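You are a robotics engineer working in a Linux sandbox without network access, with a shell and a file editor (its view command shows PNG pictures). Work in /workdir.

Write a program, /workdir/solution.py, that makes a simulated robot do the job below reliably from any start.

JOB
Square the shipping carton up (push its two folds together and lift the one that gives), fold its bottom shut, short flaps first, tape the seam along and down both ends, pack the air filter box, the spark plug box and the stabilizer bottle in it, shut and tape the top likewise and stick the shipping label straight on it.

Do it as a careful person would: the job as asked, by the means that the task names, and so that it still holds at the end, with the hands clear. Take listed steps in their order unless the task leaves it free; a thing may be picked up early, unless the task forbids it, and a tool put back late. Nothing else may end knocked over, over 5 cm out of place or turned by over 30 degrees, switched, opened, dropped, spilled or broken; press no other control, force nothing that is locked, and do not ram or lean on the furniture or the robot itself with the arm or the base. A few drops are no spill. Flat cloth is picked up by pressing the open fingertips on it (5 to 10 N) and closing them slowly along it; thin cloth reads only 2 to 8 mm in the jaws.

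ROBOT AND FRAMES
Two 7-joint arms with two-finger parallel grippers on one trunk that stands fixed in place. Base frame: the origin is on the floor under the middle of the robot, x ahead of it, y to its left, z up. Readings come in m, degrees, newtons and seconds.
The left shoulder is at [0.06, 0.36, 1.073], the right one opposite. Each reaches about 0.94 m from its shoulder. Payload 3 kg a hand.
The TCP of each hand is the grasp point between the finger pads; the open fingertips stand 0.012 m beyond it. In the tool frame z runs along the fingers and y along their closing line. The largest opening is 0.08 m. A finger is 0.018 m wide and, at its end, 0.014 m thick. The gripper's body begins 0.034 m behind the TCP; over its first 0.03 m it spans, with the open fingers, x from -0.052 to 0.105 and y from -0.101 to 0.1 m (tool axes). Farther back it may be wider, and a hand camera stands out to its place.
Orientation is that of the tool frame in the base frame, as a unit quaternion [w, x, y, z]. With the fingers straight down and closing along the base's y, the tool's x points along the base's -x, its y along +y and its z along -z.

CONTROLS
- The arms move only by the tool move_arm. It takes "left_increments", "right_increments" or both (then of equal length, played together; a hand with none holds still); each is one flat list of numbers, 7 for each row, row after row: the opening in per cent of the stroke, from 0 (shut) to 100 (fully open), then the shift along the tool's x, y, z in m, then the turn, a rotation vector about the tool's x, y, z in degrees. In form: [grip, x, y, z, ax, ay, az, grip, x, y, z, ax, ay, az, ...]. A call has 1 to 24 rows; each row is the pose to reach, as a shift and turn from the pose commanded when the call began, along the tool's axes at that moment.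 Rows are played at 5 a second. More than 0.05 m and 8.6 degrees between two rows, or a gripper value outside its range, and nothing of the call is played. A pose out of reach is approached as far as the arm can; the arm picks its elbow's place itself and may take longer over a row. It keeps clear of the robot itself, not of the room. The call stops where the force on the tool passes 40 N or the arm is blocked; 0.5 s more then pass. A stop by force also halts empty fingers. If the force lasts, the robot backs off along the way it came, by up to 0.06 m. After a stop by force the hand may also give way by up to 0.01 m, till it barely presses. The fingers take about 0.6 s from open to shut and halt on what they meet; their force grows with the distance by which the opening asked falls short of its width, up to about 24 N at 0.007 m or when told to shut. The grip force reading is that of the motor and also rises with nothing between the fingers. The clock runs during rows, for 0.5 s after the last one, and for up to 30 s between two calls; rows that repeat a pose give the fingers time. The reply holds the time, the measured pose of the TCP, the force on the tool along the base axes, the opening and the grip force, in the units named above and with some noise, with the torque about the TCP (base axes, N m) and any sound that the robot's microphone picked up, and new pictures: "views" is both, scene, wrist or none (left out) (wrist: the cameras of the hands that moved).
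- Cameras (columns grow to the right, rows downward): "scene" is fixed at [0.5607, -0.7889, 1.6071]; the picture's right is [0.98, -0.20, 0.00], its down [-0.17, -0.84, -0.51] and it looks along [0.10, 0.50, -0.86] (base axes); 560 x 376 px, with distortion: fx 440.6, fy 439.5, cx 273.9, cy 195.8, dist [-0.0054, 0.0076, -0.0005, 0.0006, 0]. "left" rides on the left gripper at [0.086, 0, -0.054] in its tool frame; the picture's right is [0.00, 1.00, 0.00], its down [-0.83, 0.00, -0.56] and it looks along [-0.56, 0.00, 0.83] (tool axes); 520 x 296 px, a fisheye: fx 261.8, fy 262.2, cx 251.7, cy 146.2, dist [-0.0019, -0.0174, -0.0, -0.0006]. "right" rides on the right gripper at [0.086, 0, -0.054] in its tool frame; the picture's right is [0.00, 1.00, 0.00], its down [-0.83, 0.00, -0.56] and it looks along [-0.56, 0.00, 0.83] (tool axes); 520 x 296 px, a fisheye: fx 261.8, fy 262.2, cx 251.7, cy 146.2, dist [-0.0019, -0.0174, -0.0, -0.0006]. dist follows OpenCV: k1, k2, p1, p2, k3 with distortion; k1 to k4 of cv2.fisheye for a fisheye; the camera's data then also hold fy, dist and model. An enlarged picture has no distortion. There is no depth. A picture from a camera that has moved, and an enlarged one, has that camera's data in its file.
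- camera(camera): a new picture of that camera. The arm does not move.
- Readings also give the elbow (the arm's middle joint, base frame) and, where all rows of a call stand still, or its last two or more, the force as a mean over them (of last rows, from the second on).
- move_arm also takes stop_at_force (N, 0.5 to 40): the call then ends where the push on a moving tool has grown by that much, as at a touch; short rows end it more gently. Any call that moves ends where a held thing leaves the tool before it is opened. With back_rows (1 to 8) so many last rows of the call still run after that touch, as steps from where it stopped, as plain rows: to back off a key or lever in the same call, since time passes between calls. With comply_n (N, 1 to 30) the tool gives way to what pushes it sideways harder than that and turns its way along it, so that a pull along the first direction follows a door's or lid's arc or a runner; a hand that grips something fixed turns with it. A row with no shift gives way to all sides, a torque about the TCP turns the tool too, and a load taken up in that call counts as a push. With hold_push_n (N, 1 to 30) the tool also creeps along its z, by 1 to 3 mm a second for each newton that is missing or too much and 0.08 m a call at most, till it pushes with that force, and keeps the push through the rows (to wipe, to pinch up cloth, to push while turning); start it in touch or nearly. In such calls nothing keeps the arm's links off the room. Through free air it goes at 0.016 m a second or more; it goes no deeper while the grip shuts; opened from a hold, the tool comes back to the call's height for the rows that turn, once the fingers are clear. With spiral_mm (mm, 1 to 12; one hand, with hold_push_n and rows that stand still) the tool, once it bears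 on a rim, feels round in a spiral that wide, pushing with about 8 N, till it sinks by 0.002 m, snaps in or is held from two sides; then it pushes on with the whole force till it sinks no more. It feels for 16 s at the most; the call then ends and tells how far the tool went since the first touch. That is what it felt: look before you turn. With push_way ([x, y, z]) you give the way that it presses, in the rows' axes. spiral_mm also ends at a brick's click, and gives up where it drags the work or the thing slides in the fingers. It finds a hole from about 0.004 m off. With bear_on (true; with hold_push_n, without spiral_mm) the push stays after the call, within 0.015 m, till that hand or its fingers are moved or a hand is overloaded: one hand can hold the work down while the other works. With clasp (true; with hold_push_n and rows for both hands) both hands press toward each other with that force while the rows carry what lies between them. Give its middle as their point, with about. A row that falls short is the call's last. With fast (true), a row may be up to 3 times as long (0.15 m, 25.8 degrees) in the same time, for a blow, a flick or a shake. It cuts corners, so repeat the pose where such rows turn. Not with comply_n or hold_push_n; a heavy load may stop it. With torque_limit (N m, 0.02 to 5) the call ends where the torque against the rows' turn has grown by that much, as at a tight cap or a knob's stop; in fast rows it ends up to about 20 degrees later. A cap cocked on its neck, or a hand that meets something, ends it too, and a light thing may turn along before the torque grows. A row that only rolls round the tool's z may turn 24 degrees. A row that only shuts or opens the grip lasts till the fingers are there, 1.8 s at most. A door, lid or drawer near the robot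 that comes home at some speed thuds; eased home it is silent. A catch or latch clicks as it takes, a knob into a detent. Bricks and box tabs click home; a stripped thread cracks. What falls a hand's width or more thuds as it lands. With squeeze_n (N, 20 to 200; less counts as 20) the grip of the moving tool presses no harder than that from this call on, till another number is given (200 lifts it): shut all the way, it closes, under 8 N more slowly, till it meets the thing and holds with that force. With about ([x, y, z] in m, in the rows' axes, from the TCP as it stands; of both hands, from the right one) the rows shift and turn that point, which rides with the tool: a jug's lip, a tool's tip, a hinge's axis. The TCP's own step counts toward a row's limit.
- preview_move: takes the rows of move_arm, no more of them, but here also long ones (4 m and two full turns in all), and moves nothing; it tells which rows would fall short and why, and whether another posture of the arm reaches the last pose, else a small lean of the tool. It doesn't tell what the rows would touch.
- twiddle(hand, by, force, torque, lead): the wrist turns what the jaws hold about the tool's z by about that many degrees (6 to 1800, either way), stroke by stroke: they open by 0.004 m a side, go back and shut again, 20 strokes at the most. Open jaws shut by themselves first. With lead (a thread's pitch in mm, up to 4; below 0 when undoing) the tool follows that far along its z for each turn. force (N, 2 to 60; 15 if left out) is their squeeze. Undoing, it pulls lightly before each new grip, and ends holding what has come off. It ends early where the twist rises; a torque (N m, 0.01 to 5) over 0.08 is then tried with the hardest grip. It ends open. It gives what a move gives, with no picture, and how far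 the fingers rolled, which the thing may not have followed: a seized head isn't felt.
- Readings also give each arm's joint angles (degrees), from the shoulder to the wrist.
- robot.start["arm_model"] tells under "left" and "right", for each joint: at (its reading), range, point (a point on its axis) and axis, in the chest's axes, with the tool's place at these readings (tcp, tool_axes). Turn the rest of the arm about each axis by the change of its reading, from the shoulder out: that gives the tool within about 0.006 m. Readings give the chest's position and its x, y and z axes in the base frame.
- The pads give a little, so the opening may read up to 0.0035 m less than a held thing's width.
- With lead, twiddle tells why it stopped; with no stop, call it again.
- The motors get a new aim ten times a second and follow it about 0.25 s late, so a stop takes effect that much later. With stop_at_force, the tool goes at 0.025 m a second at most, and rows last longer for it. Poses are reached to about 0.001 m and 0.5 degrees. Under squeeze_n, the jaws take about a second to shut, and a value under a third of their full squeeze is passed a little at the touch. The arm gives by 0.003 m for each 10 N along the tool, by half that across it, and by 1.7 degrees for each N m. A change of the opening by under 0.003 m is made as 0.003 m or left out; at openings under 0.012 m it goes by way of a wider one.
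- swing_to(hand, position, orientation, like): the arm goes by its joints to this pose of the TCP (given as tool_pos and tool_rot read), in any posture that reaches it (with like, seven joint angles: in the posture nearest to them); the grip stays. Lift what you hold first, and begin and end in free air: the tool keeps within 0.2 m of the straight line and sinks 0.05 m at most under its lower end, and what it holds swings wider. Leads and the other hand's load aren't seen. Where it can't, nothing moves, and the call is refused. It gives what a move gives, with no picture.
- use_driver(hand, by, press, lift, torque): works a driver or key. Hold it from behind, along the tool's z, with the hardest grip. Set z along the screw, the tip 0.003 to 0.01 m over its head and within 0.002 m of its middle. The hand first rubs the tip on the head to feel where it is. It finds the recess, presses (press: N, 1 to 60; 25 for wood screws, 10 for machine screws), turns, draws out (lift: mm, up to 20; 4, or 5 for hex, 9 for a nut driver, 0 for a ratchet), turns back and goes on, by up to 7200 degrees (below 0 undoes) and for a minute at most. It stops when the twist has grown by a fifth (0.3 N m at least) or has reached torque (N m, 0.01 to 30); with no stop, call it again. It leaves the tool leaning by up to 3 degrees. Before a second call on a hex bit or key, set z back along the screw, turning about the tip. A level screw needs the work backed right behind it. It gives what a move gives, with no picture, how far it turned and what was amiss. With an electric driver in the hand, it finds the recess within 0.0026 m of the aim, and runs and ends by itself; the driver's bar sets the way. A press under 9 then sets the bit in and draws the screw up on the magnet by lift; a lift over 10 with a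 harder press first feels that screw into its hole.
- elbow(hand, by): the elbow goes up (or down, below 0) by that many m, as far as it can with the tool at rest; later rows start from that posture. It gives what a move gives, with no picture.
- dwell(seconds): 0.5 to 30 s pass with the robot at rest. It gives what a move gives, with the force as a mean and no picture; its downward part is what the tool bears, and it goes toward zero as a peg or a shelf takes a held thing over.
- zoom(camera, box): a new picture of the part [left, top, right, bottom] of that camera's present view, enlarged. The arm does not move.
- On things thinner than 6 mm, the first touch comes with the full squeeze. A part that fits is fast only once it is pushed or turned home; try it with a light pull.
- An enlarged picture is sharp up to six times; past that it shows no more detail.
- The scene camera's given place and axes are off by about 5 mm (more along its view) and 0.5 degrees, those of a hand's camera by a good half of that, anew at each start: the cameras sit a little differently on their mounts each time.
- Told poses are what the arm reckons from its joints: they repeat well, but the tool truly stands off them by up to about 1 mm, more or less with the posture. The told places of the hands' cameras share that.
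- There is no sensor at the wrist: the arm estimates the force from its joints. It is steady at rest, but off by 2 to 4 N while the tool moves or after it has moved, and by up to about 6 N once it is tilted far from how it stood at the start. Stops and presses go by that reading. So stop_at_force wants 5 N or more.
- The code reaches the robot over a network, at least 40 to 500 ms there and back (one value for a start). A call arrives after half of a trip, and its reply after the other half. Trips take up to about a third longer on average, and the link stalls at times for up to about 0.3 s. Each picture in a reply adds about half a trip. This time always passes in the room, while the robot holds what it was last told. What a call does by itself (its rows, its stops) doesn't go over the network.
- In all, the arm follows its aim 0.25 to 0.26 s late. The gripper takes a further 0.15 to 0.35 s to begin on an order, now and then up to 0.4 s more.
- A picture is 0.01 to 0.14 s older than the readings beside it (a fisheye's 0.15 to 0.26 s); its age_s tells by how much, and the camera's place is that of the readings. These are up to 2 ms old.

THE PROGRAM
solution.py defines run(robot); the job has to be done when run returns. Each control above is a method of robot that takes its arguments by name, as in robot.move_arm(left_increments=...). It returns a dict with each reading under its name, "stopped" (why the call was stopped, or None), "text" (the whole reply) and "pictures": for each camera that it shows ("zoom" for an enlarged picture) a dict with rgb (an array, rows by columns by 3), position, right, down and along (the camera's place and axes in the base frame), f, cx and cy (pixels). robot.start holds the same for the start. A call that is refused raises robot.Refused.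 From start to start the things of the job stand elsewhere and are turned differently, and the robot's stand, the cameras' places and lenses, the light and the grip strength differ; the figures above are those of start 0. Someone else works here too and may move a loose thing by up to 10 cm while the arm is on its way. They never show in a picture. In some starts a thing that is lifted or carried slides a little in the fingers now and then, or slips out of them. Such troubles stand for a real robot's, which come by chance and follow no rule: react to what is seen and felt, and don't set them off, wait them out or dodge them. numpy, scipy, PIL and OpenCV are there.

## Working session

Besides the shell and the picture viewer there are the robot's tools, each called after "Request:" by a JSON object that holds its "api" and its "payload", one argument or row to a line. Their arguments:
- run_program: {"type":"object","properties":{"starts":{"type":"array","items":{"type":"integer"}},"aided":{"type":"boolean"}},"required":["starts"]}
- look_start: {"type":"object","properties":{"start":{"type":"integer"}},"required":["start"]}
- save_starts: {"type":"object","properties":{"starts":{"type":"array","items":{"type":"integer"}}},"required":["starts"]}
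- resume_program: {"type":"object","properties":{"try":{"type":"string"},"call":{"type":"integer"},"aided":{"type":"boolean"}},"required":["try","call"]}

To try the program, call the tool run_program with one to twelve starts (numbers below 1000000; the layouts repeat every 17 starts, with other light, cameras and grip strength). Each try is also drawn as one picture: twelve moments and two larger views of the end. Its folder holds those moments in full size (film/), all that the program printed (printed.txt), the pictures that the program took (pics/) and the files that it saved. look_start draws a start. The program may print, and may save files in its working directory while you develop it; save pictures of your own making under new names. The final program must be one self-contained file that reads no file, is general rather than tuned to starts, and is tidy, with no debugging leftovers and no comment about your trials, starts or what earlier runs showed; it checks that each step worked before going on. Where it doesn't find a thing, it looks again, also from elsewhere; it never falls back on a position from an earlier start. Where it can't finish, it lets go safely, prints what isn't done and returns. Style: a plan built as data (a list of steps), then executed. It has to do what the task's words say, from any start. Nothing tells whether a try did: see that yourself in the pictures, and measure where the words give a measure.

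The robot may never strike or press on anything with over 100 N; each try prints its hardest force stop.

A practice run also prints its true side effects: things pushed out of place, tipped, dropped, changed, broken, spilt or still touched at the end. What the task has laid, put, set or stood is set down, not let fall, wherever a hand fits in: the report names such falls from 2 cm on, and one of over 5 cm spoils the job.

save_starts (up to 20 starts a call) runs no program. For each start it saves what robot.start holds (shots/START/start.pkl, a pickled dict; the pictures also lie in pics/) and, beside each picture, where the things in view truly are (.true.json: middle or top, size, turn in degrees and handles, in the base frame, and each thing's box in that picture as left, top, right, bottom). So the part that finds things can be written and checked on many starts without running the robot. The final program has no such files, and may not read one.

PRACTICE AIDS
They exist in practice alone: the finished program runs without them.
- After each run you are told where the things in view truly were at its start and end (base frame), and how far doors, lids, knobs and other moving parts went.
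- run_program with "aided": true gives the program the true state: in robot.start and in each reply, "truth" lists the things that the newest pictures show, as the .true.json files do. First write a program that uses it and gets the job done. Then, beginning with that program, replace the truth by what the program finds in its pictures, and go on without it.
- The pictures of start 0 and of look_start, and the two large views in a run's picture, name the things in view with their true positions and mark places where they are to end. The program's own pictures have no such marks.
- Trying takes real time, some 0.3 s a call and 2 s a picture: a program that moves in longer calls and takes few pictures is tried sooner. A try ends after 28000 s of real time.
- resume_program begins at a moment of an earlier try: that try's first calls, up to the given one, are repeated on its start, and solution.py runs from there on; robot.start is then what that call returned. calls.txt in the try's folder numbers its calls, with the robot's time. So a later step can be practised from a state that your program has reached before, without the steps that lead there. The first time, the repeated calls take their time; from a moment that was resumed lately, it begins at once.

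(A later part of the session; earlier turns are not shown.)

View /workdir/v/proof125.png

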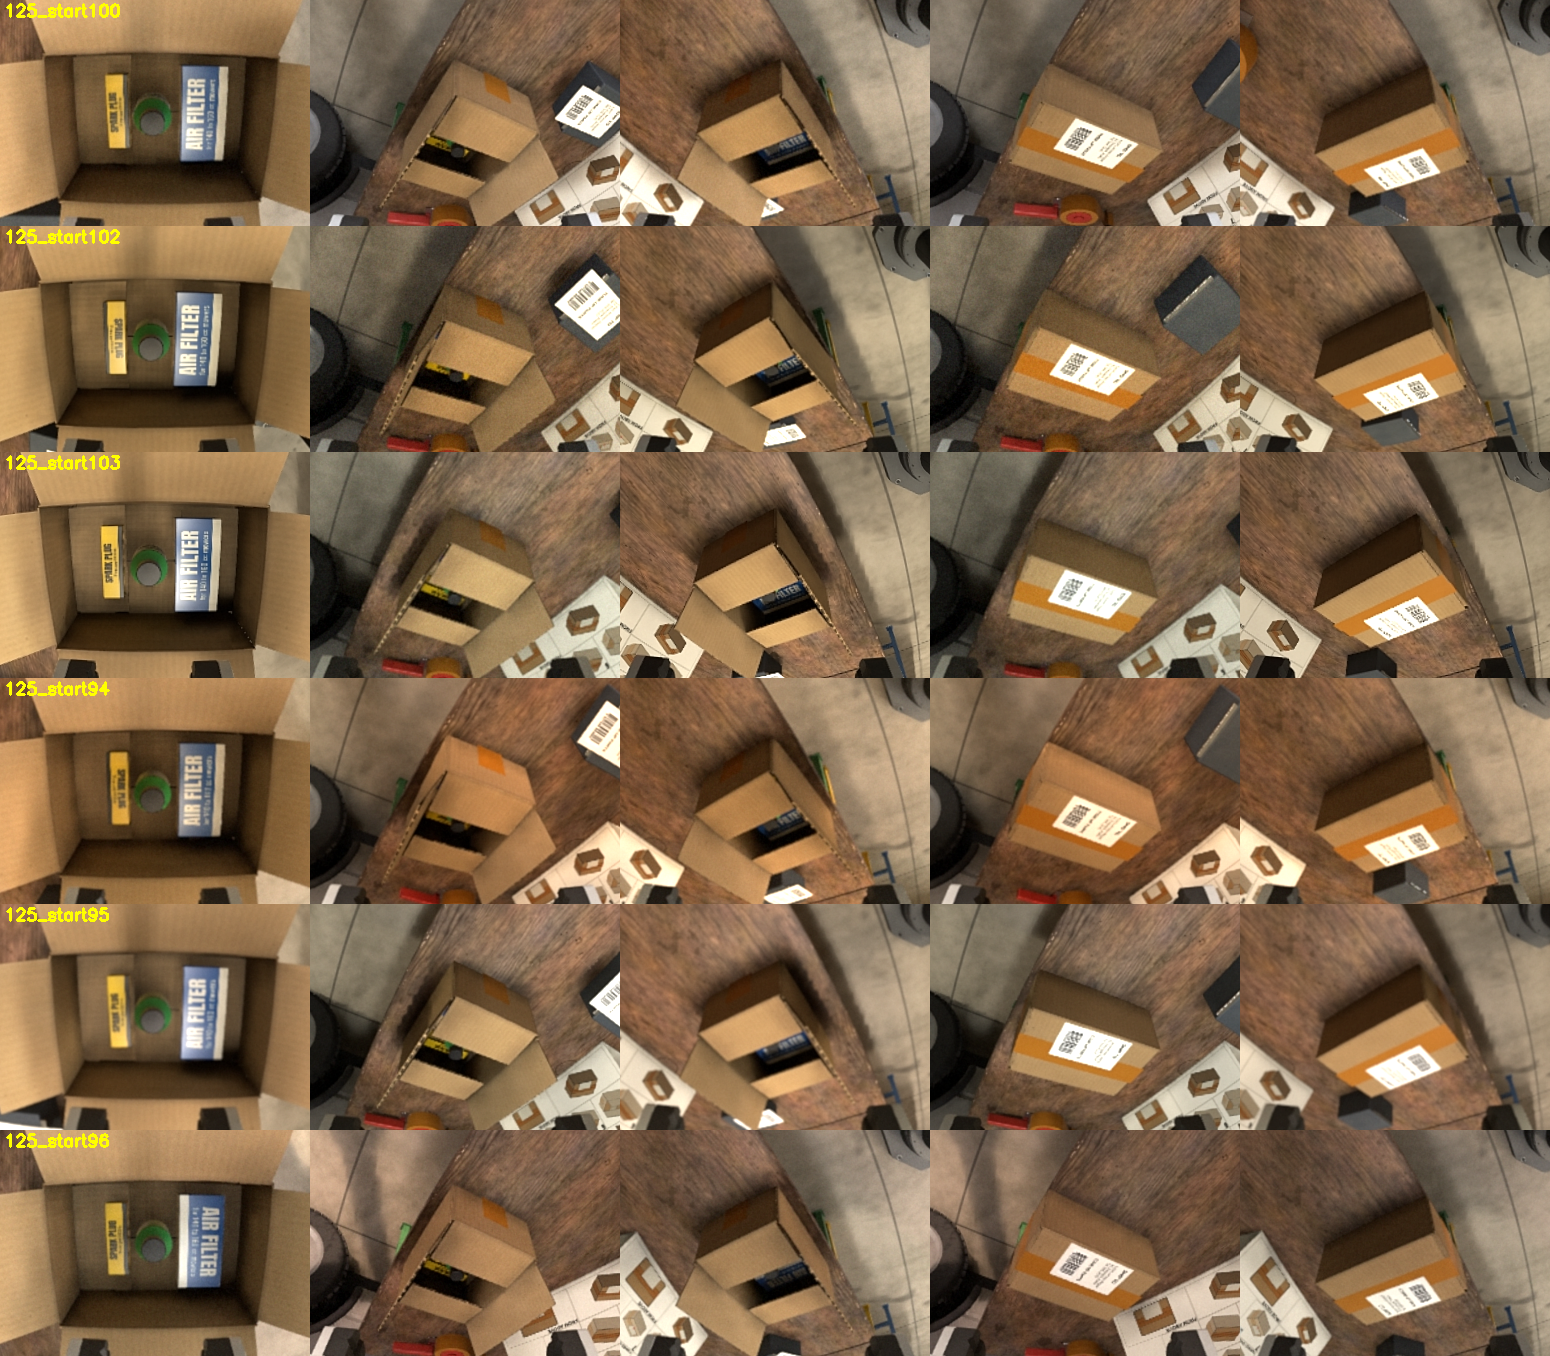

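```bash
cd /workdir && cmp solution.py bak/solution_124.py && echo same && python3 -m py_compile solution.py && echo compiles && grep -nE "open\(|pickle|imwrite|\.save\(|truth" solution.py | head
```

```text
same
compiles
```

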